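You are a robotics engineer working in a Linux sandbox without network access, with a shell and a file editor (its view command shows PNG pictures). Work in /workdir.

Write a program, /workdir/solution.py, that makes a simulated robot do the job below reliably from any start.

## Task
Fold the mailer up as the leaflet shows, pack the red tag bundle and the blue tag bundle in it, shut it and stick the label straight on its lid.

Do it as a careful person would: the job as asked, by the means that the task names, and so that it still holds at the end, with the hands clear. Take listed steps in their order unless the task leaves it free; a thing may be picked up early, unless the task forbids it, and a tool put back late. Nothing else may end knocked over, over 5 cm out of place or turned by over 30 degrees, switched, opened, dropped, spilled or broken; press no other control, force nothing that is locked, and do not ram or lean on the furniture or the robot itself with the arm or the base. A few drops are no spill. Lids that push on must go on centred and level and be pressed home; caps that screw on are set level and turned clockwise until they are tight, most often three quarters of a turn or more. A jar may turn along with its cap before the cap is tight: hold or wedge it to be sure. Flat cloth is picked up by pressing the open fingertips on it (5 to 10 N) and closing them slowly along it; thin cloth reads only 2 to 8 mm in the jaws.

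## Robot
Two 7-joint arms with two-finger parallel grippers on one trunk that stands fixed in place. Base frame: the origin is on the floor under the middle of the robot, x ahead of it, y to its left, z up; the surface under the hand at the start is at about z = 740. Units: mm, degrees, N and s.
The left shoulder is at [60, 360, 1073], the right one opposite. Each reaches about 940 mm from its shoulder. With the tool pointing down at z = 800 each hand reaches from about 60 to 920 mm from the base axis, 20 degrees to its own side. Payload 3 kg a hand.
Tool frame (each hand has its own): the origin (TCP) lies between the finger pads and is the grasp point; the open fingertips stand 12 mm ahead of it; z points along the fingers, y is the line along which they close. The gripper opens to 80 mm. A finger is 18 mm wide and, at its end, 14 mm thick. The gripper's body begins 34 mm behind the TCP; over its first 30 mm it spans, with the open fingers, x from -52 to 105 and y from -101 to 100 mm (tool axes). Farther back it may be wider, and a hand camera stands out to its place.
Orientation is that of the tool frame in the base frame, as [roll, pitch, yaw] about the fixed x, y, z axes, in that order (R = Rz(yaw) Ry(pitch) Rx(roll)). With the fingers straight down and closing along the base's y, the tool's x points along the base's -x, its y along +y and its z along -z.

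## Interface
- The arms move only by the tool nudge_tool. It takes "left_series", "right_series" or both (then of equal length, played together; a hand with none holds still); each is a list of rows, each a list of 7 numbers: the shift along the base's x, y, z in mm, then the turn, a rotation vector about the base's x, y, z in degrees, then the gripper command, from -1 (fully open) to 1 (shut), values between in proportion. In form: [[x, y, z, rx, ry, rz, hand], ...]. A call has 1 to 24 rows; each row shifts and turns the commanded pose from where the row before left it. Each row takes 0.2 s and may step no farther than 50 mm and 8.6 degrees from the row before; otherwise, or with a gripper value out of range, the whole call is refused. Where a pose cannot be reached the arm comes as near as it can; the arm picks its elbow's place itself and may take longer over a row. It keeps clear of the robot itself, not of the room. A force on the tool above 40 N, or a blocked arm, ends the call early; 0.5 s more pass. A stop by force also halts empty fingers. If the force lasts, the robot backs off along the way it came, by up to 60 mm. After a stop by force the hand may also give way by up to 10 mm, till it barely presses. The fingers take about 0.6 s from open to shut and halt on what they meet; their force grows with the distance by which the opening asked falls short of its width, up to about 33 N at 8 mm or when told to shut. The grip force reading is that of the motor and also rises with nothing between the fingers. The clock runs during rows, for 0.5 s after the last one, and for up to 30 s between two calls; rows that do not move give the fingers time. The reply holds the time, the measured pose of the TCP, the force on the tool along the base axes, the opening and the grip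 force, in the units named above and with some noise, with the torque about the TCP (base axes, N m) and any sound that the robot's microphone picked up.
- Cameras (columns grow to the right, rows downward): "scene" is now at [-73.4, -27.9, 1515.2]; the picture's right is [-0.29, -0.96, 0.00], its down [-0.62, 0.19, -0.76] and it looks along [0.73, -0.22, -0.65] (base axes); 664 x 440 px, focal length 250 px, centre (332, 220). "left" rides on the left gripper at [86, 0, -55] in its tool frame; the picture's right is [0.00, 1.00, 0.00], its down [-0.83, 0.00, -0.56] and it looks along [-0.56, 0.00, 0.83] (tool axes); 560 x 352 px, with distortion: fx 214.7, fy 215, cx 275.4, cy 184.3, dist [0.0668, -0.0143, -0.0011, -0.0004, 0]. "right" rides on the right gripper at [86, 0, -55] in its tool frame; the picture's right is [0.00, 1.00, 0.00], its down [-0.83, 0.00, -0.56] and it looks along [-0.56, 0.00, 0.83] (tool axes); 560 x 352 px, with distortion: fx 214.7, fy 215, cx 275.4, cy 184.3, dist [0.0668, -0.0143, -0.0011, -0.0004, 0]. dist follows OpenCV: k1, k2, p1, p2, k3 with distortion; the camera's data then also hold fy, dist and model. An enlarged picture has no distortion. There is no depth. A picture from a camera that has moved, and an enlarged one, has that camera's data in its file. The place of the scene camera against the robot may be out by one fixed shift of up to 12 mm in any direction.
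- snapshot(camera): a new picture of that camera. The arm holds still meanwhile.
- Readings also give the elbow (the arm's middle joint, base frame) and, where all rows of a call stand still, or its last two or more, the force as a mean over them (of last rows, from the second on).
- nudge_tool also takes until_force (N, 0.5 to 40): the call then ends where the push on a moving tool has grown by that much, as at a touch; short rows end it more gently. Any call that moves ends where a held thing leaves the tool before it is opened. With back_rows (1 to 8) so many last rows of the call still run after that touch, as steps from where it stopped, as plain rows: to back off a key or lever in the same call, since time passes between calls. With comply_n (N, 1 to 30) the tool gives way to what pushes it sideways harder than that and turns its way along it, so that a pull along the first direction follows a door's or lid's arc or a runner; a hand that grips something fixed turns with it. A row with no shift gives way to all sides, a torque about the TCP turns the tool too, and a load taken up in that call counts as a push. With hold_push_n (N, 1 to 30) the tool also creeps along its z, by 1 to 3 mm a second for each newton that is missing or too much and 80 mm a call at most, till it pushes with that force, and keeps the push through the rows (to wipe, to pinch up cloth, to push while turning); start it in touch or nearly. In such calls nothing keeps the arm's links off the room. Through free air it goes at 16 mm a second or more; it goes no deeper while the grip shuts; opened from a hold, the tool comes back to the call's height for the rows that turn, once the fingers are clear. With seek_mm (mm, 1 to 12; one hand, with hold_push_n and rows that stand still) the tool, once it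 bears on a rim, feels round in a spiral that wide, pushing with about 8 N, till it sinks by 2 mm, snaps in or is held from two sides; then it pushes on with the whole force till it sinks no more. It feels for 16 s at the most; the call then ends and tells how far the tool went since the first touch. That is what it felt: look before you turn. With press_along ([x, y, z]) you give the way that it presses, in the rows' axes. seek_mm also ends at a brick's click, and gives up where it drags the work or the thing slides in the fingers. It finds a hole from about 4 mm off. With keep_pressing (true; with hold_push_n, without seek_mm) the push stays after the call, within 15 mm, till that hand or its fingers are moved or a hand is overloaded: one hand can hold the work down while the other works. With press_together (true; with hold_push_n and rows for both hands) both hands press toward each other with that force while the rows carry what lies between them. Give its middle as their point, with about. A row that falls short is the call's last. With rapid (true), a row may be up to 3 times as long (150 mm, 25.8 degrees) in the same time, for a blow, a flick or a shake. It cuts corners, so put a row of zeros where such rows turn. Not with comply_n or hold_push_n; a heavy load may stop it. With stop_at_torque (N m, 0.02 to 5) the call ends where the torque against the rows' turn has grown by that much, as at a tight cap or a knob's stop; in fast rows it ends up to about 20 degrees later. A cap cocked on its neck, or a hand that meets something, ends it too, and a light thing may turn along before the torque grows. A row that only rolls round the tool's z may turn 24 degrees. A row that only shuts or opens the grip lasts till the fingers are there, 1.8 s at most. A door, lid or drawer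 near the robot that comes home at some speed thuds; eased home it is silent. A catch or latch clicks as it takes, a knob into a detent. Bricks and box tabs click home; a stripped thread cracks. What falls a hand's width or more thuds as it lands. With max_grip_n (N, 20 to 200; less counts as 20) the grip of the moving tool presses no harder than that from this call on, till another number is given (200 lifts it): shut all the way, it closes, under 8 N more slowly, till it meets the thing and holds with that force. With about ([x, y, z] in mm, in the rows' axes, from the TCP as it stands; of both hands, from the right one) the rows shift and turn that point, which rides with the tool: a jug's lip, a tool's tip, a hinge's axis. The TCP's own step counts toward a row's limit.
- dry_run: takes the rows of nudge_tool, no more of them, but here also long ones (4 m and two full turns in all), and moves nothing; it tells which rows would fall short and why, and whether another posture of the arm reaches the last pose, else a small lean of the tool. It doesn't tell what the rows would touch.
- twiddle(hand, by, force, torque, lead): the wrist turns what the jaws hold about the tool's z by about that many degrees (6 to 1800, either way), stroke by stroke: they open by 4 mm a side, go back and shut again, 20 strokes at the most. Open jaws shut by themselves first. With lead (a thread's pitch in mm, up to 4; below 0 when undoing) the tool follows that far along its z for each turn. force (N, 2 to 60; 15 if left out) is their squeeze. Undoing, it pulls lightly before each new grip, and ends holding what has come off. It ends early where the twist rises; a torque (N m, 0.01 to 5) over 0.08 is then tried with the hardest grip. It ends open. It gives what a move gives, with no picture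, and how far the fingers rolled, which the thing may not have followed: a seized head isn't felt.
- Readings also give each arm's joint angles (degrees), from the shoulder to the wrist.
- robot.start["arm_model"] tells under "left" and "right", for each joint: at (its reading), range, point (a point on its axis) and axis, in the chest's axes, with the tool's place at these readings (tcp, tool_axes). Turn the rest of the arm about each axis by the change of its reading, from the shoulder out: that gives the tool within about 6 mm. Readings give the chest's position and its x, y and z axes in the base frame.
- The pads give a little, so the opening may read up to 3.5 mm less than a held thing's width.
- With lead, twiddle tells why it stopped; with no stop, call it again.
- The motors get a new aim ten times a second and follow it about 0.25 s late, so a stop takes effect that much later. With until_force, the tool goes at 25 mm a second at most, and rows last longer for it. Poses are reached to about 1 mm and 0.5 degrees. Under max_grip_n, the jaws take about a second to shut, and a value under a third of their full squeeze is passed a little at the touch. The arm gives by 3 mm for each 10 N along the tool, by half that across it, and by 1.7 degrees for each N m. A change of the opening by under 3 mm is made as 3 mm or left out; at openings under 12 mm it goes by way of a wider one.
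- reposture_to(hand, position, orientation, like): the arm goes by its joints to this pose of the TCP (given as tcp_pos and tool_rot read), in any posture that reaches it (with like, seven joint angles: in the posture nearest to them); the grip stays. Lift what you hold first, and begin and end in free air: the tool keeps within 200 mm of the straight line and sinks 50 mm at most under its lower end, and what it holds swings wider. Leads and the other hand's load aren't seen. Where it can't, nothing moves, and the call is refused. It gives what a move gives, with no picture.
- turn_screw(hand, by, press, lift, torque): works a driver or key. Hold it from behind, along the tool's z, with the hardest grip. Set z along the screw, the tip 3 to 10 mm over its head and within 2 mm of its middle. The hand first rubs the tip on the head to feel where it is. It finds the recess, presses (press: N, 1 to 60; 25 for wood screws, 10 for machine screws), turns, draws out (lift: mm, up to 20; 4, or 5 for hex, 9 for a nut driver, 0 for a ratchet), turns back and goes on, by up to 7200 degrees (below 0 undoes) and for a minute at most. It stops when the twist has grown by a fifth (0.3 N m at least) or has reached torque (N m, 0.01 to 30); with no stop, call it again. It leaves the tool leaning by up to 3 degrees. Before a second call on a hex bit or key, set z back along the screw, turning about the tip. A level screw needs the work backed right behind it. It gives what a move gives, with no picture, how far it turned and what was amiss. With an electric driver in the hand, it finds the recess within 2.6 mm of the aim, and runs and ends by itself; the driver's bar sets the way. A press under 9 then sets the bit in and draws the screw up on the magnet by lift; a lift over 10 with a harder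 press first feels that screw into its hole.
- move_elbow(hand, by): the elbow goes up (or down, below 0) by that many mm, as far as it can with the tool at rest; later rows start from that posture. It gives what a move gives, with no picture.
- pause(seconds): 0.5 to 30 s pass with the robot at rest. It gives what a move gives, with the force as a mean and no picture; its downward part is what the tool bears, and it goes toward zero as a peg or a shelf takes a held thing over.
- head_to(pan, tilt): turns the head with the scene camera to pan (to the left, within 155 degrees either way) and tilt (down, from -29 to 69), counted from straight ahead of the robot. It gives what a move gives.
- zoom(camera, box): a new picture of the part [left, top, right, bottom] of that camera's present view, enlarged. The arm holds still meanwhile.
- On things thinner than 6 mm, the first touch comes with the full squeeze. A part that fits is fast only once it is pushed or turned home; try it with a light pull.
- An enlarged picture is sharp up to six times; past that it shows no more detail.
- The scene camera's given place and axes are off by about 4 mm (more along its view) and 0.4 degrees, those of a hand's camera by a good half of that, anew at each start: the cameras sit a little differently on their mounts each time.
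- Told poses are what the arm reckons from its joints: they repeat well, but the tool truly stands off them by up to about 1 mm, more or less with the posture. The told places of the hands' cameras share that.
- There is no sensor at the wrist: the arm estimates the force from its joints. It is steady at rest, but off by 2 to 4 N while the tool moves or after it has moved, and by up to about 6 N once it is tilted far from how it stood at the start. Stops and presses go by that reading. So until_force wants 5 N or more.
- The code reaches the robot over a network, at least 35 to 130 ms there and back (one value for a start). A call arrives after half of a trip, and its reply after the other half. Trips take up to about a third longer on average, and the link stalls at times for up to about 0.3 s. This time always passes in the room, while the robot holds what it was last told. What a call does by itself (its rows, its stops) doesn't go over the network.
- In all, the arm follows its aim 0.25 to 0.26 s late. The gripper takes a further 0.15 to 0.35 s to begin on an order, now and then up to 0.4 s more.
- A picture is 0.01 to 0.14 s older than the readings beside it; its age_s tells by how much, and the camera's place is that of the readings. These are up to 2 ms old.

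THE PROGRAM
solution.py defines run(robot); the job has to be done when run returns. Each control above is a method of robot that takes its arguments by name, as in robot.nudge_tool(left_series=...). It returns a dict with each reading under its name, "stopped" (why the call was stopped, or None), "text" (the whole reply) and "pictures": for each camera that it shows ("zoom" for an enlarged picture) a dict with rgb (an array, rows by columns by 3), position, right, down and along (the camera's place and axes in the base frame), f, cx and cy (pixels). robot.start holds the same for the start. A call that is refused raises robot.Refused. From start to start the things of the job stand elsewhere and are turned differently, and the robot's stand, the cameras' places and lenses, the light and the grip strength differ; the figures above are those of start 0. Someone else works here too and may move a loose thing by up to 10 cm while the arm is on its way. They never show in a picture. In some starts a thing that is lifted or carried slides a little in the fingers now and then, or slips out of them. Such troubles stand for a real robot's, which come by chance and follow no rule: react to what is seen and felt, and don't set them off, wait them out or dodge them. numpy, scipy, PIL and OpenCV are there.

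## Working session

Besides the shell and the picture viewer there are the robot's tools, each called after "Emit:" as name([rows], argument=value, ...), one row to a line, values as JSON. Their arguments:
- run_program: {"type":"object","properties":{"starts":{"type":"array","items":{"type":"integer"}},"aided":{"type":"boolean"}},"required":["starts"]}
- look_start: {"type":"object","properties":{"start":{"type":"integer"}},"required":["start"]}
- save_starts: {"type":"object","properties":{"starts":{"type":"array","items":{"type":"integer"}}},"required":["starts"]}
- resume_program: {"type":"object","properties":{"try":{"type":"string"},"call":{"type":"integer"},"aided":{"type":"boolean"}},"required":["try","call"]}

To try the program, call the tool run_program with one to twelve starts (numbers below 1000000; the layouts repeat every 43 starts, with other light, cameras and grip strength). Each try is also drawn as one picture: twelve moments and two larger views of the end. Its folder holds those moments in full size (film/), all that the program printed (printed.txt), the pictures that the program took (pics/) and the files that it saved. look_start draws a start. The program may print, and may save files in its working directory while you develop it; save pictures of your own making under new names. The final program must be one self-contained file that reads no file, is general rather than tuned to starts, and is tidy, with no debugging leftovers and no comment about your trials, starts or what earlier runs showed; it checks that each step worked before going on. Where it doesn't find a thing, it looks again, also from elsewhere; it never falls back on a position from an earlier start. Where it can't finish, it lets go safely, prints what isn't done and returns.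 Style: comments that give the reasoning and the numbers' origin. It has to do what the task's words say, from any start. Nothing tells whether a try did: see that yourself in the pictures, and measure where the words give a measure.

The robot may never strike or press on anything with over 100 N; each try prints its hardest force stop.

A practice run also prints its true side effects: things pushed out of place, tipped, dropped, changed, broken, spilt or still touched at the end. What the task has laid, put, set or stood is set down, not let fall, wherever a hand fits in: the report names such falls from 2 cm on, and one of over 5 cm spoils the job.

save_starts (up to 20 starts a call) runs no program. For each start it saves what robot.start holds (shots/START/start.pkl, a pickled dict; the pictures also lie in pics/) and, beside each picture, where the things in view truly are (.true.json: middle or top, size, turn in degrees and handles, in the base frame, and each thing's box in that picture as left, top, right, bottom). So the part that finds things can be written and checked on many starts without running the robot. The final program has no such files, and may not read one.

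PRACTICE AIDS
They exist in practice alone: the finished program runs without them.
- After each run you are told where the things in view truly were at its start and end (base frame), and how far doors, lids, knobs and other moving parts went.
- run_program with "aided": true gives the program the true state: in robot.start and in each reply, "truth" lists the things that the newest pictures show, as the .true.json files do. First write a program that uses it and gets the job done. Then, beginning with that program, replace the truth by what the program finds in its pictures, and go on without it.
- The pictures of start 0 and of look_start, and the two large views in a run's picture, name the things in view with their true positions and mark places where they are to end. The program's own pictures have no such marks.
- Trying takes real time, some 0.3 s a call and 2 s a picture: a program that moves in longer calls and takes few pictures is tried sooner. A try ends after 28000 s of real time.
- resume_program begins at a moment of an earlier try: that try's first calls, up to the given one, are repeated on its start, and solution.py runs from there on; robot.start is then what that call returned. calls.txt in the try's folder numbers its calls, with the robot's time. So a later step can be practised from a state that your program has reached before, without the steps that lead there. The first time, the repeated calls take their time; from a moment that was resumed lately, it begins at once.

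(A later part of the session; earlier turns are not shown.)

```bash
cd /workdir; sed -n 420,820p src/e_job.py
```

```text
            self.follow_blank()
        raise Trouble('the blank does not slide into place')

    def follow_blank(self):
        """Find the blank under the raised hands; gives how far it lay from where it was thought to."""
        views, guess = [self.arms.look(hand) for hand in HANDS], self.box
        start, _ = search(views[0], views[0].card - views[0].table.astype(float), MAILER, {}, guess, 120, 40)
        fit = Fit(views, MAILER, start)
        if fit.support > 140 and fit.bare < .04:
            self.box = fit.frame
        else:
            self.seek_blank()
        return self.box.gap(guess)

    def bring_to_edge(self):
        """A flat card cannot be pinched off the table, so slide its front wall out over the edge."""
        # It sweeps a circle of 240 mm radius when it turns, so it is turned where the table is clear.
        clear = Frame(min(max(self.edge + 130, 470), self.leaflet - 255), 40, self.box.yaw)
        if abs(wrap(self.box.yaw + 90)) > 25:
            self.slide_blank(Frame(*clear(0, -40)[:2], clear.yaw), 40, 180)
            self.slide_blank(Frame(clear.x - 40, clear.y, -90), 60, 30)
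        # 35 mm of overhang suits the finger. Nearer than 256 mm the hand would meet the robot's base plate,
        # and farther out than 380 mm the wrist has no room.
        self.slide_blank(Frame(np.clip(self.edge - 35, 256, 380) + 111, 94, -90), 7, 7)

    def hook_front(self):
        """Lift the front wall and pinch it; tells whether the blank was still in place for that."""
        arms, box = self.arms, self.box
        overhangs = box(0, -111)[0] < self.edge - 15
        ready = front_hook(box, -1, 15) if overhangs else front_rub(box, 0, 15).raised(8)
        hold = lambda z, y=88: Pose(box(-48, y, z), downward(box.way(0, -1), box.way(0, 1), 35), 80)
        arms.swing_to('left', hold(200, 140), (-22, 56, 50, 105, -25, 72, 30))
        arms.swing_to('right', ready.raised(170), (15, 40, 40, 133, -105, 40, 52))
        arms.move(left=[hold(45)] * 2, right=[ready.raised(45)] * 2)
        if not self.unmoved(*HANDS):
            arms.move(**{hand: arms.aim[hand].raised(130) for hand in HANDS})
            return False
        arms.move(left=[hold(26)] * 2, right=[ready] * 2, step=20)
        arms.sync(*HANDS)
        # With the back wall held down, floor and front wall rise as one, till the jaws can close on them.
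        arms.go('left', [hold(13)] * 2, step=6)
        if overhangs:
            arms.go('right', [front_hook(box, -1)] * 2, step=6)
            self.lift_front([front_hook(box, fold) for fold in steps(-1, 58, 3)])
        else:
            self.rub_front()
        arms.wait(3)
        arms.go('right', [front_pinch(self.box, 63, tip=tip) for tip in steps(56, 30, 5)])
        arms.go('left', [hold(40, 98), hold(200, 140)])
        self.rest('left')
        return True

    def lift_front(self, way):
        self.arms.go('right', way)
        self.arms.go('right', [front_pinch(self.box, 63, opening, tip=56) for opening in (20, 0, 0, 0, 0)])
        self.pinches('right', 'front wall')

    def rub_front(self):
        """Where the table meets the robot's base plate, only the pad's friction can lift the edge.

        The edge creeps off the pad within a second, so the stroke starts quickly. Even one that
        loses the edge leaves it some 5 mm up, where the next finds more hold.
        """
        arms = self.arms
        for _ in range(6):
            arms.go('right', [front_rub(self.box, 0, 15).raised(z) for z in (30, 8, -1, -1)], step=20)
            self.box = Frame(*self.box(0, 3)[:2], self.box.yaw)     # pushed till it slides, the push is known
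            arms.go('right', front_rub(self.box, 0).raised(-1), step=3)
            with contextlib.suppress(Trouble):
                return self.lift_front([front_rub(self.box, fold) for fold in (2, 7, 13, 19, *steps(22, 58, 3))])
            arms.go('right', [front_rub(self.box, fold, 20) for fold in (58, 30)])
        raise Trouble('the front wall does not come off the table')

    def get_hold(self):
        for _ in range(4):
            self.bring_to_edge()
            if self.calibrate() and self.hook_front():
                return
            self.seek_blank()
        raise Trouble("the blank does not stay at the table's edge")

    def front_wall(self):
        """Crease the pinched front wall and take the blank by it to the first station."""
        arms, box = self.arms, self.box
        # Set the floor down on the table; the last 3 degrees slowly, as a pinched crease is stiff.
        box = Frame(max(box.x, self.edge + 110), box.y, box.yaw)
        arms.go('right', [front_pinch(box, 70, tip=tip) for tip in (30, *steps(30, 3, 5), *steps(3, 0, .75))], step=15)
        arms.go('right', [front_pinch(box, fold) for fold in (*steps(70, 126, 5), *steps(126, 80, 6))])
        self.box, self.folds = self.stations()[0], {'front': 80, 'back': 25, 'lid': 0, 'tuck': 0}
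        # A low elbow would swing out to the room's wall on the way; 1305 mm is near the top of its circle.
        arms.call('move_elbow', hand='right', by=max(5, 1305 - arms.reply['right_elbow'][2]))
        arms.go('right', [front_pinch(box.toward(self.box, t), 80, height=1) for t in steps(0, 1, .08)], step=20)
        self.pinches('right', 'front wall')

    def take_lid(self):
        """The first fold has left the back wall and the lid some 25 degrees up: pinch the tuck flap there."""
        arms = self.arms
        behind = tuck_pinch(self.box, 'left', 24, back=60, lag=-15)
        arms.swing_to('left', behind.raised(120), (10, 40, 0, 110, 60, 90, -60))
        arms.grip('left', 80)
        self.measure('left', back=8)
        at = lambda *rest, **options: tuck_pinch(self.box, 'left', 24, *rest, lag=-10, **options)
        arms.go('left', [at(80, back=60), at(80)])
        arms.grip('left', 0)
        self.pinches('left', 'tuck flap')

    def crease_front(self):
        """The hand cannot roll far enough with the wall pinched, so one fingertip lays it nearly flat."""
        arms, box = self.arms, self.box

        def push(fold, x=-20):
            u, h = -42 * cos(fold) - HALF_CARD * sin(fold), 42 * sin(fold) + HALF_CARD * (1 - cos(fold))
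            return Section(box(x, -DEPTH), box.way(0, 1), box.way(1, 0)).pose(u, h, 0, 30, -15, TIP)

        arms.go('right', [front_pinch(box, 75)] + [front_pinch(box, 75, 30)] * 3 + [push(62, GRIP_X), push(62)])
        arms.go('right', [push(fold) for fold in (*steps(62, 125, 6), *steps(125, 152, 3))])
        for fold in (158, 164, 170):    # from 140 degrees on the ears bear on the side flaps and give slowly
            arms.go('right', [push(fold - 3), push(fold)])
            arms.wait(2)
        arms.go('right', [push(fold) for fold in steps(170, 72, 7)] + [front_pinch(box, 86, 30)])
        arms.grip('right', 0)
        self.pinches('right', 'front wall')
        self.folds.update({'front': 87, 'right front ear': -30, 'left front ear': -30})

    def back_wall(self):
        """Raise the back wall by the tuck flap, on the way to the second station, and crease it there."""
        arms, start, goal = self.arms, self.box, self.stations()[1]
        arms.go('left', [tuck_pinch(start, 'left', fold, height=-1, lag=np.interp(fold, (24, 36), (-10, 0)))
                         for fold in steps(24, 55, 4)])
        way = [(Frame(*start.toward(goal, t * t).origin[:2], start.toward(goal, t).yaw), 55 + 35 * t)
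               for t in steps(0, 1, .07)]
        arms.move(left=[tuck_pinch(box, 'left', fold) for box, fold in way],
                  right=[front_pinch(box, 86, height=1) for box, _ in way], step=20)
        self.pinches('left', 'tuck flap')
        arms.wait(2)
        # Ease the crease's spring off, or it would tip the box backward once the front is free.
        arms.go('left', [tuck_pinch(goal, 'left', 83, height=-1), tuck_pinch(goal, 'left', 76, height=-2, lag=-7)])
        self.box, self.folds['back'] = goal, 76
        opened = front_pinch(goal, 86, 40)
        arms.go('right', [opened.opened(0)] + [opened] * 3 + [opened.backed(45)])
        arms.go('right', [self.over_flap('right', 150)] * 2)
        self.measure('right', right_front_ear=20, left_front_ear=20)
        arms.settle('right', self.over_flap('right', 24))
        arms.go('right', [self.over_flap('right', 12)] * 2, step=4)
        x = -self.box.to_own(arms.pose('left').place)[0]
        at = lambda fold, opening=0: tuck_pinch(self.box, 'left', fold, opening, x=x,
                                                lag=np.interp(fold, (76, 90, 100, 149), (-7, 0, 0, 14)))
        arms.go('left', [at(fold) for fold in steps(76, 149, 5)])
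        arms.wait(4)
        arms.go('left', [at(fold) for fold in steps(149, 90, 5)])
        self.renew_hold('left')
        self.folds['back'] = 90
        arms.go('right', self.over_flap('right', 30))

    def renew_hold(self, hand):
        """Loosen the pinch on the tuck flap, so that the box settles on the table, and take it afresh."""
        self.arms.go(hand, [self.arms.aim[hand].opened(30)] * 3 + [holder(self.box, hand, 30)])
        self.arms.go(hand, [holder(self.box, hand)] * 4 + [holder(self.box, hand, height=-1)])
        self.pinches(hand, 'tuck flap')

    def over_flap(self, hand, height):
        """Over the end of that side's flat flap, looking at the box; at 12 mm the fingertips hold it down."""
        s = SIDE[hand]
        return Pose(self.box(180 * s, 0, height), downward(self.box.way(s, 0)), 56)

    def inspect_side(self, hand, **loose):
        self.arms.go(hand, [self.over_flap(hand, 150)] * 2)
        return self.measure(hand, **loose)

    def back_ear(self, hand):
        arms, box, s = self.arms, self.box, SIDE[hand]

        def push(fold):
            # The outer finger pushes the ear. The pitch keeps the hand off the lid and its wing, and from
            # -12 degrees on the plug on the hand's back passes in front of the wing.
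            by = lambda folds, values: np.interp(fold, folds, values)
            opening = by((0, 20, 60, 90, 130), (80, 62, 72, 72, 28))
            radius, height = by((0, 90, 130), (42, 43, 42)), by((0, 20, 45), (24, 32, 36))
            return ear_pose(box, hand, 1, 88, fold, radius, height, opening,
                            opening / 2 - by((90, 130), (HALF_CARD, 7)), 8, np.clip(fold, 0, 90),
                            by((0, 20, 45, 60, 90, 130), (34, 37, 27, 20, 19, 22)))

        outside = push(-12).shifted(box.way(60 * s, 0, 45))
        arms.swing_to(hand, outside.raised(120), (-14, 42, 39, 91, 5, 63, -100))
        arms.go(hand, outside)
        arms.settle(hand, push(-12))
        arms.go(hand, [push(fold) for fold in steps(-12, 128, 6)])
        arms.wait(4)
        arms.go(hand, [push(fold) for fold in steps(128, 70, 10)] + [push(70).shifted(box.way(10 * s, -30, 90))])

    def front_ear(self, hand):
        arms, box = self.arms, self.box
        pinch = lambda fold, opening=0, height=38: ear_pose(box, hand, -1, 90, fold, 35, height, opening)
        arms.go(hand, [pinch(-15, 76, 120), pinch(-15, 76)])     # turned like this, it comes down clear of the wing
        arms.grip(hand, 0)
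        self.pinches(hand, 'front ear')

        def sweep(fold, height=38):
            # Beyond square, the outer finger's front corner pushes on alone. An ear that stuck out over
            # the side flap would be lifted by it, and would tip the front wall outward.
            radius = np.interp(fold, (90, 120), (26, 38))
            corner = ear_pose(box, hand, -1, 90, fold, radius, height, 24, 12 - HALF_CARD, yaw=90)
            return corner.shifted(box.way(0, 9 - HALF_CARD * cos(fold)))

        arms.go(hand, [pinch(fold) for fold in steps(-15, 90, 7)] + [pinch(90, 8), sweep(90), sweep(90)])
        arms.go(hand, [sweep(fold) for fold in steps(90, 152, 6)])
        arms.wait(3)
        arms.go(hand, [sweep(fold) for fold in steps(152, 78, 8)] + [sweep(78, 110)])

    def ears(self, hand):
        """Turn that side's two ears in; the other hand holds the lid."""
        back, front = hand + ' back ear', hand + ' front ear'
        to_do = [(back, 0, self.back_ear), (front, -28, self.front_ear)]
        self.inspect_side(hand)
        for _ in range(2):
            for _, _, turn_in in to_do:
                turn_in(hand)
            self.folds.update({back: 75, front: 88})
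            view = self.inspect_side(hand, **{back: 15, front: 15}).views[0]
            to_do = [(ear, was, turn_in) for ear, was, turn_in in to_do if not self.has_left(view, ear, was)]
            if not to_do:
                return
        raise Trouble(f'the {to_do[0][0]} does not stay turned in')

    def lift_flap(self, hand):
        """Get a finger under that side's flap, while the other hand tips the box, and crease it upward."""
        arms, box, s, other = self.arms, self.box, SIDE[hand], OTHER[hand]
        section = Section(box(WIDTH * s, 0), box.way(-s, 0), box.way(0, -1))
        # Rolled by 35 degrees, the lower finger reaches 24 mm in under an edge that is 30 mm up.
        hook = lambda x: section.pose(WIDTH - x, 30, -35, 76, -38, TIP - 24)
        held = arms.aim[other]
        tipped = lambda deg: held.raised(.5).turned(box(-211 * s, 0), box.way(0, -s), deg)

        def lift(fold):
            opening, pitch = np.interp(fold, (25, 50), (76, 24)), np.interp(fold, (30, 70), (0, 10))
            return section.arc(120, fold, -35, opening, -opening / 2, TIP - 24, pitch)

        arms.swing_to(hand, hook(234).raised(170), (5, 40, 10, 110, -10, 50, -10))
        # 6 degrees would do, but a box that turns in the pinch by 4 takes its flap 20 mm away and 30 mm down.
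        arms.move(**{hand: hook(234), other: tipped(10)})
        arms.go(hand, [hook(190)] * 2, step=10)
        arms.move(**{hand: [hook(190).shifted(box.way(1.5 * k * s, 0, 2.5 * k)) for k in range(1, 8)] + [lift(24)],
                     other: [tipped(deg) for deg in steps(10, 0, 1.5)] + [held]})
        arms.go(hand, [lift(fold) for fold in steps(24, 82, 4)])
        arms.wait(3)
        arms.go(hand, [lift(fold) for fold in steps(82, 42, 8)] + [lift(38).opened(50), lift(38).opened(50).backed(40)])

    def raise_side(self, hand):
        arms, outer, other = self.arms, hand + ' outer', OTHER[hand]
        for _ in range(3):
            self.lift_flap(hand)
            self.pinches(other, 'tuck flap')
            self.folds[outer] = 42
            arms.go(hand, [self.over_flap(hand, 170).shifted(self.box.way(30 * SIDE[hand], 0))] * 2)
            view = self.measure(hand, **{outer: 15}).views[0]
            if np.linalg.norm(arms.pose(other).place - holder(self.box, other).place) > 6:     # it slid in the pinch
                self.renew_hold(other)
                self.measure(hand)
            if self.has_left(view, outer, 0):
                return
        raise Trouble(f'the {hand} side flap does not come up')

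    def roll_side(self, hand):
        """Stand the flap up and roll its inner wall over the ears."""
        arms, box, s = self.arms, self.box, SIDE[hand]
        section = Section(box(WIDTH * s, -8), box.way(-s, 0), box.way(0, -1))
        back = 25 + FINGER      # the inner finger's back does the pushing

        def push(fold, out=0):
            # The jaws open only on the way up, which keeps the low side of the hand in from the feeder.
            u = -104 * cos(fold) - HALF_CARD * sin(fold) - np.interp(fold, (35, 75), (14, 0)) - out
            opening = np.interp(fold, (42, 70), (14, 50))
            return section.pose(u, HALF_CARD + 104 * sin(fold), -30, opening, opening / 2 + FINGER, TIP, pitch=8)

        def over(fold):
            radius = np.interp(fold, (0, 90), (47, 58))
            u, h = radius * sin(fold) - HALF_CARD * cos(fold), RIM + radius * cos(fold) + HALF_CARD * sin(fold)
            roll, pitch = np.interp(fold, (0, 80), (-30, 0)), np.interp(fold, (40, 90), (8, 4))
            return section.pose(u, h, roll, 50, back, TIP, pitch)

        # The outer finger's face stands at u while the inner one sweeps the inner wall down.
        astride = lambda u, z, opening: section.pose(u, z, 0, opening, -opening / 2, TIP, pitch=4)
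        arms.go(hand, push(38, 16).raised(70))
        arms.settle(hand, push(38, 16))
        arms.go(hand, [push(fold) for fold in steps(34, 90, 5)] + [over(fold) for fold in steps(0, 90, 7)])
        arms.go(hand, [astride(-5, 42, 50), astride(-3, 42, 50), astride(-3, 24, 50)], step=4)
        arms.go(hand, [astride(-2, 20, 38)] * 2 + [astride(-2, 18, 26)] * 3)
        if arms.opening(hand) > 30:
            raise Trouble(f'the {hand} inner wall does not go down')

    def lock_side(self, hand):
        """Press the inner wall's two tabs into the floor, with the jaws still astride the wall."""
        arms, box = self.arms, self.box
        # Here z is the height of the palm, which meets the wall's top at 61 mm and presses with 20 N at 48.
        home = lambda z, opening: wall_grip(box, hand, opening, z - PALM)
        # The slots leave the tabs 1.4 mm of play, and under a load the tabs do not slide. So the jaws shut to
        # centre the wall, set the tabs over the slots with an opening near 10 mm, and only then does the palm press.
        # The jaws meet an opening to within a millimetre, hence the several tries.
        arms.heard = ''
        for opening in (10.2, 0, 10.8, 9.8, 11.4) * 2:
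            arms.go(hand, [home(63, 0)] * 4 + [home(63, 15)] * 3 + [home(63, opening)] * 5)
            with contextlib.suppress(Trouble):      # tabs that stand on the floor stop the press
                arms.go(hand, [home(z, opening) for z in (60, 57, 55, 53, 51, 50, 50)]
                        + [home(z, 14) for z in (50, 50, 50, 49.5, 49, 48, 48)], until_force=35)
            arms.go(hand, [home(z, 14) for z in (58, 63)])
            if arms.heard.count('click') >= 2:
                break
        else:
            raise Trouble(f"the {hand} wall's tabs do not click into the floor")
        arms.go(hand, [home(66, 24)] * 3 + [wall_grip(box, hand, 24)])
        self.folds.update({f'{hand} {name}': 90 for name in ('outer', 'top', 'inner', 'front ear', 'back ear')})

    def leave_tuck(self, hand):
        held = self.arms.aim[hand].opened(40)
        clear = held.backed(50)
        self.arms.go(hand, [held] * 3 + [clear, clear.shifted(self.box.way(150 * SIDE[hand], 0, 20))])

    def put_back(self, **loose):
        """Find the open box from above and, if it has been moved, put it where both arms can work on it."""
        for hand in HANDS:
            self.rest(hand)
        for _ in range(3):
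            self.look_down('right', **loose)
            if self.box.gap(self.stations()[2]) < 30 or self.folds['lid'] > 10:     # a lowered lid bars the grip
                self.arms.go('right', self.over_flap('right', 290))
                return
            self.carry_box(self.stations()[2])
        raise Trouble('the box does not stay in its place')

    def take_tuck(self, hand):
        arms = self.arms
        for _ in range(3):
            # The flap is pinched where it stands, or the box would slide; pressed down, it can be drawn upright.
            lean = self.folds['back'] + self.folds['lid'] - 91.5
            at = holder(self.box, hand, 60, 1).shifted(self.box.way(0, -(LID + 40) * sin(np.clip(lean, -5, 8))))
            arms.swing_to(hand, at.backed(50).shifted(self.box.way(60 * SIDE[hand], 0, 10)), AT_TUCK)
            arms.go(hand, [at.backed(50)] * 2)
            if self.box.gap(self.stations()[2]) < 30 and self.unmoved(hand):
                with contextlib.suppress(Trouble):
                    shut = at.opened(0)
                    arms.go(hand, [at] + [shut] * 5 + [shut.raised(-2)] * 2 + [holder(self.box, hand, height=-1)])
                    return self.pinches(hand, 'tuck flap')
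            self.leave_tuck(hand)
            self.put_back()
        raise Trouble(f'the {hand} hand does not get hold of the tuck flap')

    def change_sides(self):
        """Take the box by its finished wall to the third station, where the hands swap their roles."""
        arms, start = self.arms, self.box
        arms.go('right', [wall_grip(start, 'right')] * 4)
        self.leave_tuck('left')
        self.box = self.stations()[2]
        arms.go('right', [wall_grip(start.toward(self.box, t), 'right') for t in steps(0, 1, .1)])
        arms.go('right', [wall_grip(self.box, 'right', 30)] * 3 + [wall_grip(self.box, 'right', 30, 90)])
        self.inspect_side('right')
        self.take_tuck('right')

    def wing(self, hand, start=-15, lid=0):
        """Turn that side's wing in from the fold `start`, with the hand pointing at it from the side."""
        arms, box, s = self.arms, self.box, SIDE[hand]

        def push(fold, opening, radius=47):
            # The front finger's tip rolls on the wing's outer face: with its back up to 90 degrees, then its pad.
            across, radius = (opening / 2 + FINGER, radius) if fold <= 90 else (opening / 2, radius - FINGER)
            x = 77 + radius * cos(fold) + HALF_CARD * sin(fold) + 9 * sin(25)
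            y = 52.5 - radius * sin(fold) + HALF_CARD * cos(fold)
            upright = Pose(box(s * x, y + across, 120), tool_axes(box.way(-s * cos(25), 0, -sin(25)), Z), opening)
            return upright.backed(TIP).turned(box(0, DEPTH, RIM), box.way(1, 0), lid)

        before = lambda fold: push(fold, np.interp(fold, (0, 70), (20, 48)),
                                   np.interp(fold, (-15, 0, 90), (45, 43, 47)))
        beyond = lambda fold: push(fold, np.interp(fold, (90, 125, 156), (48, 34, 16)))
        outside = before(start).shifted(box.way(45 * s, 0))
        arms.swing_to(hand, outside.raised(30), (5, 45, -10, 100, 80, 70, -20))
        arms.go(hand, outside)
        arms.settle(hand, before(start))
        arms.go(hand, [*map(before, steps(start, 90, 8)), *map(beyond, steps(90, 156, 8))])
        arms.wait(2)
        arms.go(hand, [*map(beyond, steps(156, 91, 10))]
                + [beyond(91).shifted(box.way(x * s, 0, z)) for x, z in ((60, 0), (90, 190))])
        self.folds[hand + ' wing'] = 90

    def wings(self):
        self.arms.go('left', wall_grip(self.box, 'left', 24, 90))
        self.inspect_side('left')
        self.wing('left')
        self.leave_tuck('right')
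        self.take_tuck('left')
        self.inspect_side('right')
        self.wing('right')
        self.leave_tuck('left')

    def set_wings(self):
        """A wing that sticks out would land on the side wall and keep the lid from shutting."""
        for _ in range(4):
            self.put_back(right_wing=15, left_wing=15, lid=10)
            hand = min(HANDS, key=lambda hand: self.folds[hand + ' wing'])
            if self.folds[hand + ' wing'] > 82 or self.folds['lid'] > 35:       # by then the wings are inside
                return
            self.wing(hand, self.folds[hand + ' wing'] - 20, self.folds['lid'])
        raise Trouble("the lid's wings do not stay turned in")
```

```bash
cd /workdir; cat src/a_geometry.py src/d_robot.py; cat dev/hook.py
```

```text
"""Fold a die-cut mailer, pack two tag bundles in it, shut it and stick the label on its lid.

The order is the leaflet's: front and back wall, on each side the ears and the double wall over them, the lid's
wings, the bundles, the lid with its tuck flap, the label.

Things are found by colour and measured by laying their known outline on the picture; for the mailer that outline
follows its folds, so the same fit also tells whether a fold has held. Whatever is about to be touched is looked at
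again from close by, since it may have been moved. Units are mm, degrees, N and s.
"""
import contextlib
import math

import cv2
import numpy as np
from scipy import ndimage, optimize
from scipy.spatial.transform import Rotation

TABLE = 740.0       # height of the table top in the base frame
TOP_THICKNESS = 30.0
X, Y, Z = np.eye(3)


class Trouble(Exception):
    """A step did not work; the message says what was seen or felt."""


# ------------------------------------------------------------------ geometry

def cos(deg):
    return np.cos(np.radians(deg))


def sin(deg):
    return np.sin(np.radians(deg))


def wrap(deg, period=360):
    return (deg + period / 2) % period - period / 2


def heading(deg):
    return np.array([cos(deg), sin(deg), 0.0])


def turn(axis, deg):
    return Rotation.from_rotvec(np.asarray(axis) * np.radians(deg) / np.linalg.norm(axis)).as_matrix()


def steps(start, end, most):
    """Even steps of at most `most`, without the start and with the end."""
    return np.linspace(start, end, max(1, math.ceil(abs(end - start) / most - 1e-6)) + 1)[1:]


class Frame:
    """A place on the table. Calling it turns its own coordinates (z above the table) into base ones."""

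    def __init__(self, x, y, yaw):
        self.x, self.y, self.yaw = float(x), float(y), float(yaw)
        self.origin = np.array([x, y, TABLE])
        self.axes = np.array([heading(yaw), heading(yaw + 90), Z]).T

    def __call__(self, x, y, z=0.0):
        return self.origin + self.way(x, y, z)

    def way(self, x, y, z=0.0):
        return self.axes @ np.array([x, y, z], float)

    def to_base(self, points):
        return self.origin + points @ self.axes.T

    def to_own(self, points):
        return (points - self.origin) @ self.axes

    def toward(self, other, share):
        x, y, _ = self.origin + (other.origin - self.origin) * share
        return Frame(x, y, self.yaw + wrap(other.yaw - self.yaw) * share)

    def gap(self, other, radius=100):
        """How far a point that far from the middle moves, at most, between the two places."""
        return np.linalg.norm(other.origin - self.origin) + radius * abs(np.radians(wrap(other.yaw - self.yaw)))


# ------------------------------------------------------------------ moving

HANDS = ('left', 'right')
TIP = 12.4          # fingertips ahead of the TCP
PALM = 34.0         # the gripper's body behind the TCP
FINGER = 14.0       # a fingertip's thickness
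ELBOW_ROOM = 420.0  # a wall may stand 570 mm to the side, and the elbow takes up 120 mm
SHOULDER = {'left': np.array([60, 360, 1073.]), 'right': np.array([60, -360, 1073.])}
# Joint angles that lead reposture_to into the wanted posture. The arms are mirror images, so one set serves
# both. All such sets come from the arm model, chosen to keep the joints off their limits.
AT_REST = (-12, -10, 0, 140, 0, 50, -12)
AT_TUCK = (21, 15, 2, 124, 38, 26, -82)
AT_ANCHOR = (-5, 46, 29, 105, 35, 40, -119)


class Pose:
    """Place of the TCP, the tool's axes as columns, and the opening in mm."""

    def __init__(self, place, axes, opening):
        self.place, self.axes, self.opening = np.asarray(place, float), axes, opening

    def shifted(self, shift):
        return Pose(self.place + shift, self.axes, self.opening)

    def raised(self, height):
        return self.shifted(Z * height)

    def backed(self, distance):
        return self.shifted(-self.axes[:, 2] * distance)

    def opened(self, opening):
        return Pose(self.place, self.axes, opening)

    def turned(self, point, axis, deg):
        rotation = turn(axis, deg)
        return Pose(point + rotation @ (self.place - point), rotation @ self.axes, self.opening)


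def tool_axes(pointing, camera):
    """The fingers point along `pointing`, and the hand's camera stands out toward `camera`."""
    z = pointing / np.linalg.norm(pointing)
    x = camera - z * (camera @ z)
    x /= np.linalg.norm(x)
    return np.column_stack([x, np.cross(z, x), z])


def downward(camera, toward=X, lean=0.0):
    """Tool axes pointing down, with the wrist leaning by `lean` degrees `toward` a level direction."""
    return turn(np.cross(Z, toward), lean) @ tool_axes(-Z, camera)


def at_rest(hand, height):
    """Beside the place where the mailer is folded."""
    return Pose((470, 470 if hand == 'left' else -370, TABLE + height), downward(-X), 80)


def stretch(hand, pose):
    """Shoulder to wrist, from the arm model: the wrist is 207 behind the TCP and 88 aside; 719 is full stretch."""
    wrist = pose.backed(207).place - SHOULDER[hand]
    along = wrist @ pose.axes[:, 2]
    return np.hypot(along, np.sqrt(wrist @ wrist - along ** 2) - 88)


class Section:
    """An upright plane across a crease, in which a hand folds: u runs along `way`, h up from `origin`.

    The jaws close in that plane. `roll` leans the wrist toward +u, `pitch` toward the camera's side.
    """

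    def __init__(self, origin, way, camera):
        self.origin, self.way, self.camera = origin, way, camera

    def pose(self, u, h, roll, opening, across=0.0, ahead=0.0, pitch=0.0):
        """The point of the tool `across` toward +u and `ahead` of the TCP comes to (u, h)."""
        rolled = turn(np.cross(Z, self.way), roll)
        place = self.origin + self.way * u + Z * h - rolled @ (self.way * across - Z * ahead)
        return Pose(place, rolled @ downward(self.camera, self.camera, pitch), opening)

    def arc(self, radius, fold, *rest, **options):
        """The same for a point on a flap that lay toward -u and is folded up by `fold`."""
        return self.pose(-radius * cos(fold), HALF_CARD + radius * sin(fold), *rest, **options)


class Arms:
    """The robot's controls, with poses in place of rows."""

    def __init__(self, robot):
        self.robot, self.reply, self.heard = robot, robot.start, ''
        self.aim = {hand: self.pose(hand) for hand in HANDS}
        self.model = robot.start.get('arm_model')
        self.mounts = {camera: np.zeros(6) for camera in (*HANDS, 'scene')}

    def pose(self, hand):
        axes = Rotation.from_euler('xyz', self.reply[hand + '_tool_rot'], degrees=True).as_matrix()
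        return Pose(self.reply[hand + '_tcp_pos'], axes, self.opening(hand))

    def opening(self, hand):
        return self.reply[hand + '_gripper_width']

    def sync(self, *hands):
        """Rows count from the robot's own aim, which drifts from ours; at rest in free air it is the pose."""
        for hand in hands:
            self.aim[hand] = self.pose(hand).opened(self.aim[hand].opening)

    def call(self, control, **arguments):
        self.reply = getattr(self.robot, control)(**arguments)
        self.heard += ''.join(line for line in self.reply['text'].splitlines() if 'heard' in line)
        return self.reply

    def split(self, ways, step, swing):
        """For each hand, its aim and the poses from there on, all hands in step."""
        series = {hand: [self.aim[hand]] for hand in ways}
        for k in range(max(map(len, ways.values()))):
            legs = {hand: (series[hand][-1], way[min(k, len(way) - 1)]) for hand, way in ways.items()}
            count = max(1, *(math.ceil(max(np.linalg.norm(row[:3]) / step, np.linalg.norm(row[3:6]) / swing) - 1e-6)
                             for row in (self.row(*leg) for leg in legs.values())))
            for hand, (a, b) in legs.items():
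                row = np.array(self.row(a, b))
                series[hand] += [Pose(a.place + row[:3] * t,
                                      Rotation.from_rotvec(np.radians(row[3:6]) * t).as_matrix() @ a.axes, b.opening)
                                 for t in np.arange(1, count + 1) / count]
        return series

    @staticmethod
    def row(a, b):
        rotation = np.degrees(Rotation.from_matrix(b.axes @ a.axes.T).as_rotvec())
        return [*map(float, b.place - a.place), *map(float, rotation), float(np.clip(1 - b.opening / 40, -1, 1))]

    def move(self, left=None, right=None, step=40.0, swing=8.0, **options):
        """Take one hand or both through a pose or a list of poses; `step` and `swing` limit each 0.2 s."""
        ways = {hand: way if isinstance(way, list) else [way]
                for hand, way in zip(HANDS, (left, right)) if way is not None}
        jolts = 0
        for _ in range(8):
            series = self.split(ways, step, swing)
            for first in range(0, len(series[next(iter(ways))]) - 1, 24):
                part = {hand: poses[first:first + 25] for hand, poses in series.items()}
                reply = self.call('nudge_tool', **options, **{
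                    hand + '_series': list(map(self.row, poses, poses[1:])) for hand, poses in part.items()})
                self.aim.update({hand: poses[-1] for hand, poses in part.items()})
                if reply['stopped'] or 'out of reach' in reply['text']:
                    break
            else:
                return
            # A stop takes the press off a hand that holds the work down, so that hand has to press anew.
            pressing = {hand: [self.aim[hand]] for hand in HANDS if hand not in ways
                        and np.linalg.norm(self.aim[hand].place - self.pose(hand).place) > 2.5}
            self.sync(*HANDS)
            # A flap that slides off both fingers counts as a lost load, and card that catches for a moment as
            # an overload. Neither harms, so go on from the nearest row; the steps check their grips themselves.
            jolts += 'left the tool' not in reply['text']
            if jolts > 2 or not reply['stopped']:
                raise Trouble(f"the {' and '.join(ways)} hand stopped: {reply['stopped'] or 'out of reach'}")
            if 'blocked' in reply['stopped'] and reply['right_elbow'][1] < -ELBOW_ROOM:
                self.call('move_elbow', hand='right', by=40)        # raised, it comes in from the wall
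            done = np.argmin(sum(np.linalg.norm([self.row(self.pose(hand), pose.opened(40)) for pose in poses], axis=1)
                                 for hand, poses in part.items()))
            ways = {hand: poses[first + done:] + poses[-1:] for hand, poses in series.items()} | pressing
        raise Trouble('the moves kept ending early')

    def go(self, hand, way, **options):
        self.move(**{hand: way}, **options)

    def grip(self, hand, opening, rows=4, **options):
        """Set the opening in place; the fingers take up to 0.6 s and start 0.15 to 0.75 s late."""
        self.go(hand, [self.aim[hand].opened(opening)] * rows, **options)

    def feel(self, hand, pose):
        """Go straight toward a pose until the push has grown by 8 N, twice what the reading may be off."""
        poses = self.split({hand: [pose]}, max(5, np.linalg.norm(pose.place - self.aim[hand].place) / 24), 8)[hand]
        self.call('nudge_tool', until_force=8, **{hand + '_series': list(map(self.row, poses, poses[1:]))})
        self.sync(hand)

    def settle(self, hand, pose, **options):
        """Come to a pose in free air within a millimetre."""
        self.go(hand, [pose] * 2, **options)
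        self.sync(hand)

    def swing_to(self, hand, pose, like):
        """Go by the joints, into the posture nearest to `like` (seven angles)."""
        # Where the robot finds no way, go by the resting place; a hand too near its shoulder goes outward first.
        stops = [at_rest(hand, height) for height in (290, 460)]
        stops += [self.pose(hand).shifted(shift) for shift in ((60, 0, 20), (60, 60, 40), (120, 60, 60))]
        if not (self.try_swing(hand, pose, like)
                or any(self.try_swing(hand, stop, AT_REST) and self.try_swing(hand, pose, like) for stop in stops)):
            raise Trouble(f'the {hand} arm finds no way to its next place')

    def try_swing(self, hand, pose, like):
        # A swing that would dip by over 50 mm is refused, and one that ends higher dips less.
        orientation = Rotation.from_matrix(pose.axes).as_euler('xyz', degrees=True).tolist()
        for height in (0, 90, 200):
            try:
                reply = self.call('reposture_to', hand=hand, position=pose.raised(height).place.tolist(),
                                  orientation=orientation, like=list(map(float, like)))
            except self.robot.Refused:
                continue
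            self.sync(hand)
            if reply['stopped']:
                raise Trouble(f"the {hand} arm stopped: {reply['stopped']}")
            if height:
                self.go(hand, pose.opened(self.aim[hand].opening))
            return True
        return False

    def roomy_posture(self, hand, pose):
        """Joint angles for a pose that points outward, with all joints off their ends and the elbow in."""
        model = self.model[hand]
        low, high = np.array(model['range'], float).T
        room = max(ELBOW_ROOM, abs(pose.place[1]) - 40) - 50       # the elbow drifts out as the hand goes down
        low[5] = 10     # below this the hand folds against the forearm, and the wrist has to spin for the least move

        def misses(angles):
            tool = Pose(model['tcp'], np.transpose(model['tool_axes']), 0)
            for point, axis, angle in reversed(list(zip(model['point'], model['axis'], angles - model['at']))):
                tool = tool.turned(np.array(point), axis, angle)
            elbow = Pose(model['point'][3], np.eye(3), 0)
            for k in (2, 1, 0):
                elbow = elbow.turned(np.array(model['point'][k]), model['axis'][k], angles[k] - model['at'][k])
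            return np.r_[self.row(tool.shifted(self.reply['chest position']), pose)[:6],
                         15 / (np.minimum(angles - low, high - angles) + 3),
                         max(abs(elbow.place[1]) - room, 0) / 15]

        fits = [optimize.least_squares(misses, (-q3, 15, q3, 140, -100, 45, 20), bounds=(low, high), max_nfev=40)
                for q3 in (-20, 40)]
        return min(fits, key=lambda fit: fit.cost).x

    def wait(self, seconds):
        self.call('pause', seconds=seconds)

    def look(self, camera):
        return View(self.robot.snapshot(camera=camera)['pictures'][camera], self.mounts[camera])

    def zoom(self, view, centre, radius):
        """The scene camera's picture of that much round a point; `view` is a whole one from that camera."""
        middle = view.project(centre)
        half = min(radius * view.data['f'] / np.linalg.norm(centre - view.data['position']), view.width / 2 - 1)
        half = half * np.array([1, view.height / view.width])
        middle = np.clip(middle, half, (view.width - 1, view.height - 1) - half)
< truncated lines 321-339 >
...ort(n): return ''.join(w[0] for w in n.split()[1:]).upper()
def _abbr(n): return ''.join(w[0] for w in n.split()).upper()
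class Spy:
    def __init__(s, r): s.r = r; s.T = {}; s.fresh = {}; s.start = r.start; s.Refused = r.Refused; s.n = 0; s.pic = None; s.npic = 0; s.elb = (0, 0)
    def __getattr__(s, name):
        def f(**k):
            try: r = getattr(s.r, name)(**k); s.n += 1
            except s.Refused as e: print('   refused', s.n, str(e)[:260]); raise
            if 'right_elbow' in r: s.elb = min(s.elb, (round(r['right_elbow'][1]), s.n))
            if name in ('snapshot', 'zoom'):
                s.fresh = {x['name']: x for x in r.get('truth', [])}; s.T.update(s.fresh); s.npic += 1
            odd = [l for l in r['text'].split('\n') if any(w in l for w in ('stopped in', 'heard', 'out of reach', 'short'))]
            if odd and VERBOSE:
                odd = ' / '.join(odd).replace('the force on the tool ', 'F ').replace('the commanded pose is now the measured one', '').replace('stopped in ', '')
                print('   !%d' % s.n, odd[:330], *([np.round(r['right_elbow'])] if 'blocked' in odd else []), loud=not any(w in odd for w in ('click, click', 'left the tool', 'as much as was asked')))
            return r
        return f
def _err(f, t): return '%.1f,%.1f,%.1f' % (*(f.axes.T @ (np.array([*t['centre'][:2], TABLE]) - f.origin))[:2], wrap(t['yaw'] - f.yaw, 180))
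def _folds(spy): return ' '.join('%s=%.0f' % (_short(n), x['now']) for n, x in sorted(spy.fresh.items()) if abs(x.get('now', 0)) > 2.5 and n.startswith('mailer'))
def instrument(job, spy):
    def wrapm(n):
        f = getattr(job, n)
        def w(*a, **k):
            r = f(*a, **k); t = spy.T.get('mailer'); tag = '%d %s%s' % (spy.n, n, ' ' + a[0][0] if a and isinstance(a[0], str) else '')
            if n == 'survey':
                print(tag, 'edge %.0f leaf %.0f' % (job.edge, job.leaflet), *[k[0] + ':' + _err(fr, spy.T[k]) for k, fr in (('mailer', job.box), ('label', job.label), ('red tag bundle', job.bundles['red']), ('blue tag bundle', job.bundles['blue'])) if k in spy.T])
            elif n == 'measure':
                print(' ', tag, 'err', t and _err(job.box, t), 'n%d b%.2f' % (r.support, r.bare), ' '.join('%s~%.0f' % (_abbr(k), job.folds[k.replace('_', ' ')]) for k in [x.replace('_', ' ') for x in k]), '|', _folds(spy))
            elif n == 'find_label': print(' ', tag, _err(job.label, spy.T['label']))
            elif n == 'sight_label': print(' ', tag, r.frame, 'n%d' % r.support, np.round(job.arms.reply['right_joint angles']), np.round(job.arms.reply['right_elbow'])); Image.fromarray(draw_fit(r)).save('p_sight.png')
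            elif n == 'unmoved': print(' ', tag, r)
            elif n == 'follow_blank': print(' ', tag, job.box, 'd%.0f' % r, t and _err(job.box, t))
            elif n == 'calibrate': print(tag, t and _err(job.box, t), *job.arms.mounts.values())
            elif n == 'take_bundle': t = spy.T.get(a[0] + ' tag bundle'); print(' ', tag, t and _err(job.bundles[a[0]], t), 'w%.1f' % job.arms.opening('left'))
            else: print(tag, *(['q', np.round(job.arms.reply['right_joint angles'])] if n in ('crease_tuck', 'take_label') else [job.folds['lid']] if n == 'shut' else [(job.arms.pose(OTHER[a[0]]).place - holder(job.box, OTHER[a[0]]).place) @ job.box.axes] if n in ('ears', 'raise_side') else []), *(['elbow', spy.elb] if spy.elb[0] < -430 else [])); spy.elb = (0, 0)
            pickle.dump({k: v for k, v in job.__dict__.items() if k in ('edge', 'leaflet', 'folds')} | dict(model=job.arms.model, box=(job.box.x, job.box.y, job.box.yaw), label=(job.label.x, job.label.y, job.label.yaw), bundles={c: (b.x, b.y, b.yaw) for c, b in job.bundles.items()}, mounts={k: v.tolist() for k, v in job.arms.mounts.items()}, aim={h: (p.place.tolist(), p.axes.tolist(), p.opening) for h, p in job.arms.aim.items()}), open('state_%03d_%s.pkl' % (spy.n, n), 'wb'))
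            return r
        w.step = n; setattr(job, n, w)
    for n in 'survey take_bundle park_bundles follow_blank calibrate measure hook_front get_hold front_wall take_lid crease_front back_wall renew_hold lift_flap ears raise_side roll_side lock_side change_sides wing wings bring_to_edge crease_tuck pack fill anchor put_back set_wings unmoved carry_box take_tuck shut find_label take_label sight_label bring_label stick_label smooth_label'.split(): wrapm(n)
    go = job.arms.go
    def g(hand, way, **k):
        if k.get('until_force') == 35: wallpeek(job, hand, 'TAB %s %.1f' % (hand[0], way[0].opening))
        go(hand, way, **k)
    job.arms.go = g
def draw_fit(r):
    v = r.views[0]; im = v.data['rgb'].copy()
    for u in v.project(LABEL.place(LABEL.border, r.frame, r.folds)): cv2.circle(im, tuple(np.round(u).astype(int).tolist()), 0, (255, 0, 255), -1)
    return im
def restore(job, st):
    job.edge, job.leaflet, job.folds = st['edge'], st['leaflet'], st['folds']
    job.arms.model = st.get('model') or job.arms.model
    job.box, job.label = Frame(*st['box']), Frame(*st['label']); job.bundles = {c: Frame(*b) for c, b in st['bundles'].items()}
    job.arms.mounts = {k: np.array(v) for k, v in st['mounts'].items()}
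    job.arms.aim = {h: Pose(p, np.array(a), o) for h, (p, a, o) in st['aim'].items()}
def run(robot):
    spy = Spy(robot); job = Job(spy); instrument(job, spy)
    try: MAIN(job)
    except Trouble as e:
        import traceback
        print('TROUBLE', spy.n, e, [(f.name, f.lineno) for f in traceback.extract_tb(e.__traceback__) if f.name not in ('w', 'run', 'MAIN', 'go', 'move')], loud=True)
        for h in HANDS: print(h, job.box and job.box.to_own(job.arms.pose(h).place), job.arms.force(h), job.arms.opening(h), np.round(job.arms.reply[h + '_joint angles']), loud=True)
        for c in ('scene', 'left', 'right'): Image.fromarray(spy.snapshot(camera=c)['pictures'][c]['rgb']).save('p_end_%s.png' % c); print(_folds(spy))
def MAIN(job):
    for _, f, *a in job.plan(): f(*a)
    summary(job)
def summary(job):
    spy = job.arms.robot; Image.fromarray(job.arms.look('right').data['rgb']).save('p_final.png'); T = spy.T; lid = T['mailer lid']; b = Frame(*lid['centre'][:2], job.box.yaw)
    print('END lid', lid['now'], 'label', _err(b, T['label']), T['label']['foot_top_z'], loud=True)
def peek(job, name=None, cams=('right',), r=200, hs='lr'):
    a = job.arms; spy = a.robot; o = []
    for h in HANDS:
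        if h[0] in hs: o.append('%s %s e%s F%s w%.1f' % (h[0], job.box.to_own(a.pose(h).place), (a.pose(h).place - a.aim[h].place) @ job.box.axes, a.force(h) @ job.box.axes, a.opening(h)))
    F = {}
    for c in cams:
        if c == 'scene':
            if job.whole_view is None: job.whole_view = a.look('scene')
            v = a.zoom(job.whole_view, job.box(0, 0, 60), r)
        else: v = a.look(c)
        F.update(spy.fresh)
        if name: Image.fromarray(v.data['rgb']).save('p_%s_%s.png' % (name, c[0]))
    spy.fresh = F; t = F.get('mailer')
    print('  >', name, *o, '\n      ', _folds(spy), t and '@%s t%.0f' % (_err(job.box, t), t['tilt']))
def trace(job, cams=('right',), hs='r', only=None):
    f = job.arms.move; n = [0]
    def w(*a, **k):
        try: f(*a, **k)
        finally:
            n[0] += 1
            if only is None or n[0] in only: peek(job, 't%02d' % n[0], cams, hs=hs)
    job.arms.move = w
def go_on(job, first, last=None):
    plan = job.plan(); names = [(' '.join([getattr(f, 'step', f.__name__), *[x for x in a if isinstance(x, str)]])) for _, f, *a in plan]
    for _, f, *a in plan[names.index(first):last and names.index(last) + 1]: f(*a)
def trace_all(job, cams=('left', 'right'), hs='lr'):
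    n = [0]
    for name in ('move', 'swing_to'):
        def w(*a, f=getattr(job.arms, name), name=name, **k):
            try: f(*a, **k)
            finally:
                n[0] += 1; peek(job, 't%02d%s' % (n[0], name[0]), cams, hs=hs)
        setattr(job.arms, name, w)
def wallpeek(job, hand, tag):
    a = job.arms; spy = a.robot; a.look(hand); T = spy.fresh; g = lambda n: T['mailer %s %s' % (hand, n)]['now']
    try: o, t, i = g('outer wall'), g('wall top'), g('inner wall'); x = 88.3 + 57 * cos(o) + 6.7 * cos(o + t) + 57 * cos(o + t + i); s = 'O%.1f T%.1f I%.1f tab%.1f' % (o, t, i, x) + ''.join(' %s%.1f' % (n[7], T[n]['now']) for n in ('mailer back wall', 'mailer front wall', 'mailer lid') if n in T)
    except KeyError: s = '?'
    p = job.box.to_own(a.pose(hand).place); print(' ', tag, 'z%.1f e%.1f' % (p[2], (a.pose(hand).place - a.aim[hand].place)[2]), 'F', a.force(hand) @ job.box.axes, 'w%.1f' % a.opening(hand), s)
def upto_home(job, hand):
    class Stop(Exception): pass
    f = job.arms.move; n = [0]
    def w(*a, **k):
        f(*a, **k); n[0] += 1
        if n[0] == 5: raise Stop
    job.arms.move = w
    try: job.roll_side(hand)
    except Stop: job.arms.move = f
    s = SIDE[hand]; section = Section(job.box(WIDTH * s, -8), job.box.way(-s, 0), job.box.way(0, -1))
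    return lambda z, roll, opening: section.pose(-HALF_CARD, z, roll, opening, -4.75, -34)
def lab(job, tag, save=True):
    a=job.arms; v=a.look('right'); t=a.robot.fresh.get('label'); p=a.pose('right')
    print('  L',tag,job.box.to_own(p.place),'F',a.force('right')@job.box.axes,'w%.1f'%a.opening('right'),*(t and (job.box.to_own(np.array(t['centre'])),round(t['yaw']-job.box.yaw,1),t.get('tilt'),t['foot_top_z']) or ()))
    if save: Image.fromarray(v.data['rgb']).save('p_%s.png'%tag)
def trace_label(job, first=0):
    f = job.arms.move; n = [0]
    def w(*a, **k):
        f(*a, **k); n[0] += 1
        if n[0] >= first: lab(job, 't%02d' % n[0])
    job.arms.move = w
def displace(job, x, y, yaw, tell=False):
    arms, start, goal = job.arms, job.box, Frame(x, y, yaw); keep = arms.aim['right']
    g = lambda box, opening=0, height=44: wall_grip(box, 'right', opening, height, -36)
    Arms.move(arms, right=[g(start, 30, 230), g(start, 30, 90), g(start, 30)] + [g(start)] * 4)
    Arms.move(arms, right=[g(start.toward(goal, t)) for t in steps(0, 1, .1)])
    Arms.move(arms, right=[g(goal, 30)] * 3 + [g(goal, 30, 230), keep])
    if tell: job.box = goal
def folds_line(job, tag, keys=('RLW', 'LLW', 'L', 'TF')):
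    a = job.arms; spy = a.robot
    if job.whole_view is None: job.whole_view = a.look('scene')
    F = {}
    for c in ('right', 'left'): a.look(c); F.update(spy.fresh)
    a.zoom(job.whole_view, job.box(0, 0, 60), 200); F.update(spy.fresh); spy.fresh = F; t = F.get('mailer')
    print('  >', tag, job.box.to_own(a.pose('left').place), *[x for x in _folds(spy).split() if x.split('=')[0] in keys], t and '@' + _err(job.box, t))
def trace_folds(job):
    f = job.arms.move; n = [0]
    def w(*a, **k):
        try: f(*a, **k)
        finally: n[0] += 1; folds_line(job, n[0])
    job.arms.move = w
def trace_rows(job, n=3):
    arms = job.arms; f = arms.call
    def w(control, **k):
        if control != 'nudge_tool': return f(control, **k)
        keys = [x for x in k if x.endswith('_series')]
        for i in range(0, len(k[keys[0]]), n):
            r = f(control, **{**k, **{x: k[x][i:i + n] for x in keys}})
            print(' R', arms.robot.n, i, *['%s %s F%s' % (h[0], job.box.to_own(arms.pose(h).place).round(), (arms.force(h) @ job.box.axes).round()) for h in HANDS])
            if r['stopped']: break
        return r
    arms.call = w
def trace_elbow(job, hand='right'):
    f = job.arms.call
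    def w(control, **k):
        r = f(control, **k)
        h = hand if hand != 'any' else k.get('hand') or ('left' if 'left_series' in k else 'right')
        if control != 'pause': print('  E', h[0], job.arms.robot.n, control[:5], np.round(r[h + '_elbow']), np.round(r[h + '_joint angles']), np.round(r[h + '_tcp_pos']))
        return r
    job.arms.call = w
def tip_test(job, hand='right', degs=(0, 1, 2, 4, 6.5)):
    arms, box, s, other = job.arms, job.box, SIDE[hand], OTHER[hand]; held = arms.aim[other]; spy = arms.robot
    for deg in degs:
        arms.go(other, [held.raised(.5).turned(box(-211 * s, 0), box.way(0, -s), deg)] * 2); r = arms.reply; arms.look(hand); T = spy.fresh
        print(deg, 'g%.1f w%.1f' % (r[other + '_gripper_force'], r[other + '_gripper_width']), 'F', arms.force(other) @ box.axes, 'T', (np.array(r[other + '_torque']) @ box.axes * 100).round(), box.to_own(np.array(T['mailer']['centre'])), box.to_own(np.array(T['mailer %s inner wall' % hand]['centre'])))
def trace_wall(job, hand, first=4):
    f = job.arms.move; n = [0]
    def w(*a, **k):
        try: f(*a, **k)
        finally:
            n[0] += 1
            if n[0] >= first: wallpeek(job, hand, n[0])
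    job.arms.move = w
def trace_label_rows(job, n=3):
    arms = job.arms; f = arms.call; c = [0]
    def w(control, **k):
        if control != 'nudge_tool' or 'right_series' not in k: return f(control, **k)
        for i in range(0, len(k['right_series']), n):
            r = f(control, **{**k, 'right_series': k['right_series'][i:i + n]}); c[0] += 1
            lab(job, 'r%02d' % c[0])
            if r['stopped']: break
        return r
    arms.call = w
def trace_take(job, n=2):
    arms = job.arms; f = arms.call; c = [0]; T0 = {}
    def w(control, **k):
        if control != 'nudge_tool' or 'right_series' not in k: return f(control, **k)
        for i in range(0, len(k['right_series']), n):
            r = f(control, **{**k, 'right_series': k['right_series'][i:i + n]}); c[0] += 1
            v = arms.look('right'); t = arms.robot.fresh.get('label'); p = arms.pose('right'); L = job.label
            print('  T', c[0], L.to_own(p.place), 'F', arms.force('right') @ L.axes, 'w%.1f' % arms.opening('right'), *(t and (L.to_own(np.array(t['centre'])), round(t['yaw'] - L.yaw), t.get('tilt'), t['foot_top_z'], t.get('size')) or ()))
            Image.fromarray(v.data['rgb']).save('p_k%02d.png' % c[0])
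            if r['stopped']: break
        return r
    arms.call = w
def lab_now(job, tag):
    arms = job.arms; v = arms.look('right'); t = arms.robot.fresh.get('label'); p = arms.pose('right'); L = job.label
    print('  T', tag, L.to_own(p.place), 'F', arms.force('right') @ L.axes, 'w%.1f' % arms.opening('right'), *(t and (L.to_own(np.array(t['centre'])), round(t['yaw'] - L.yaw), t.get('tilt'), t['foot_top_z'], t.get('size')) or ()), np.round(arms.reply['right_joint angles']), np.round(arms.reply['right_elbow']), loud=True)
    Image.fromarray(v.data['rgb']).save('p_%s.png' % tag)
def lay_back(job, dy, dx=0, dyaw=0):
    global LID_TOP
    keep, LID_TOP = LID_TOP, FEEDER_HEIGHT; f = job.bring_label
    job.bring_label = lambda: (Frame(*job.label(dx, dy)[:2], job.label.yaw + dyaw), 35, LABEL_PITCH, 0)
    job.stick_label(); LID_TOP = keep; job.bring_label = f
def trace_q(job):
    f = job.arms.move
    def w(*a, **k):
        try: f(*a, **k)
        finally:
            if job.arms.aim['right'].place[2] < TABLE + 16: print('Q', *[np.round(job.arms.reply[h + '_joint angles']).astype(int).tolist() for h in HANDS], loud=True)
    job.arms.move = w
```

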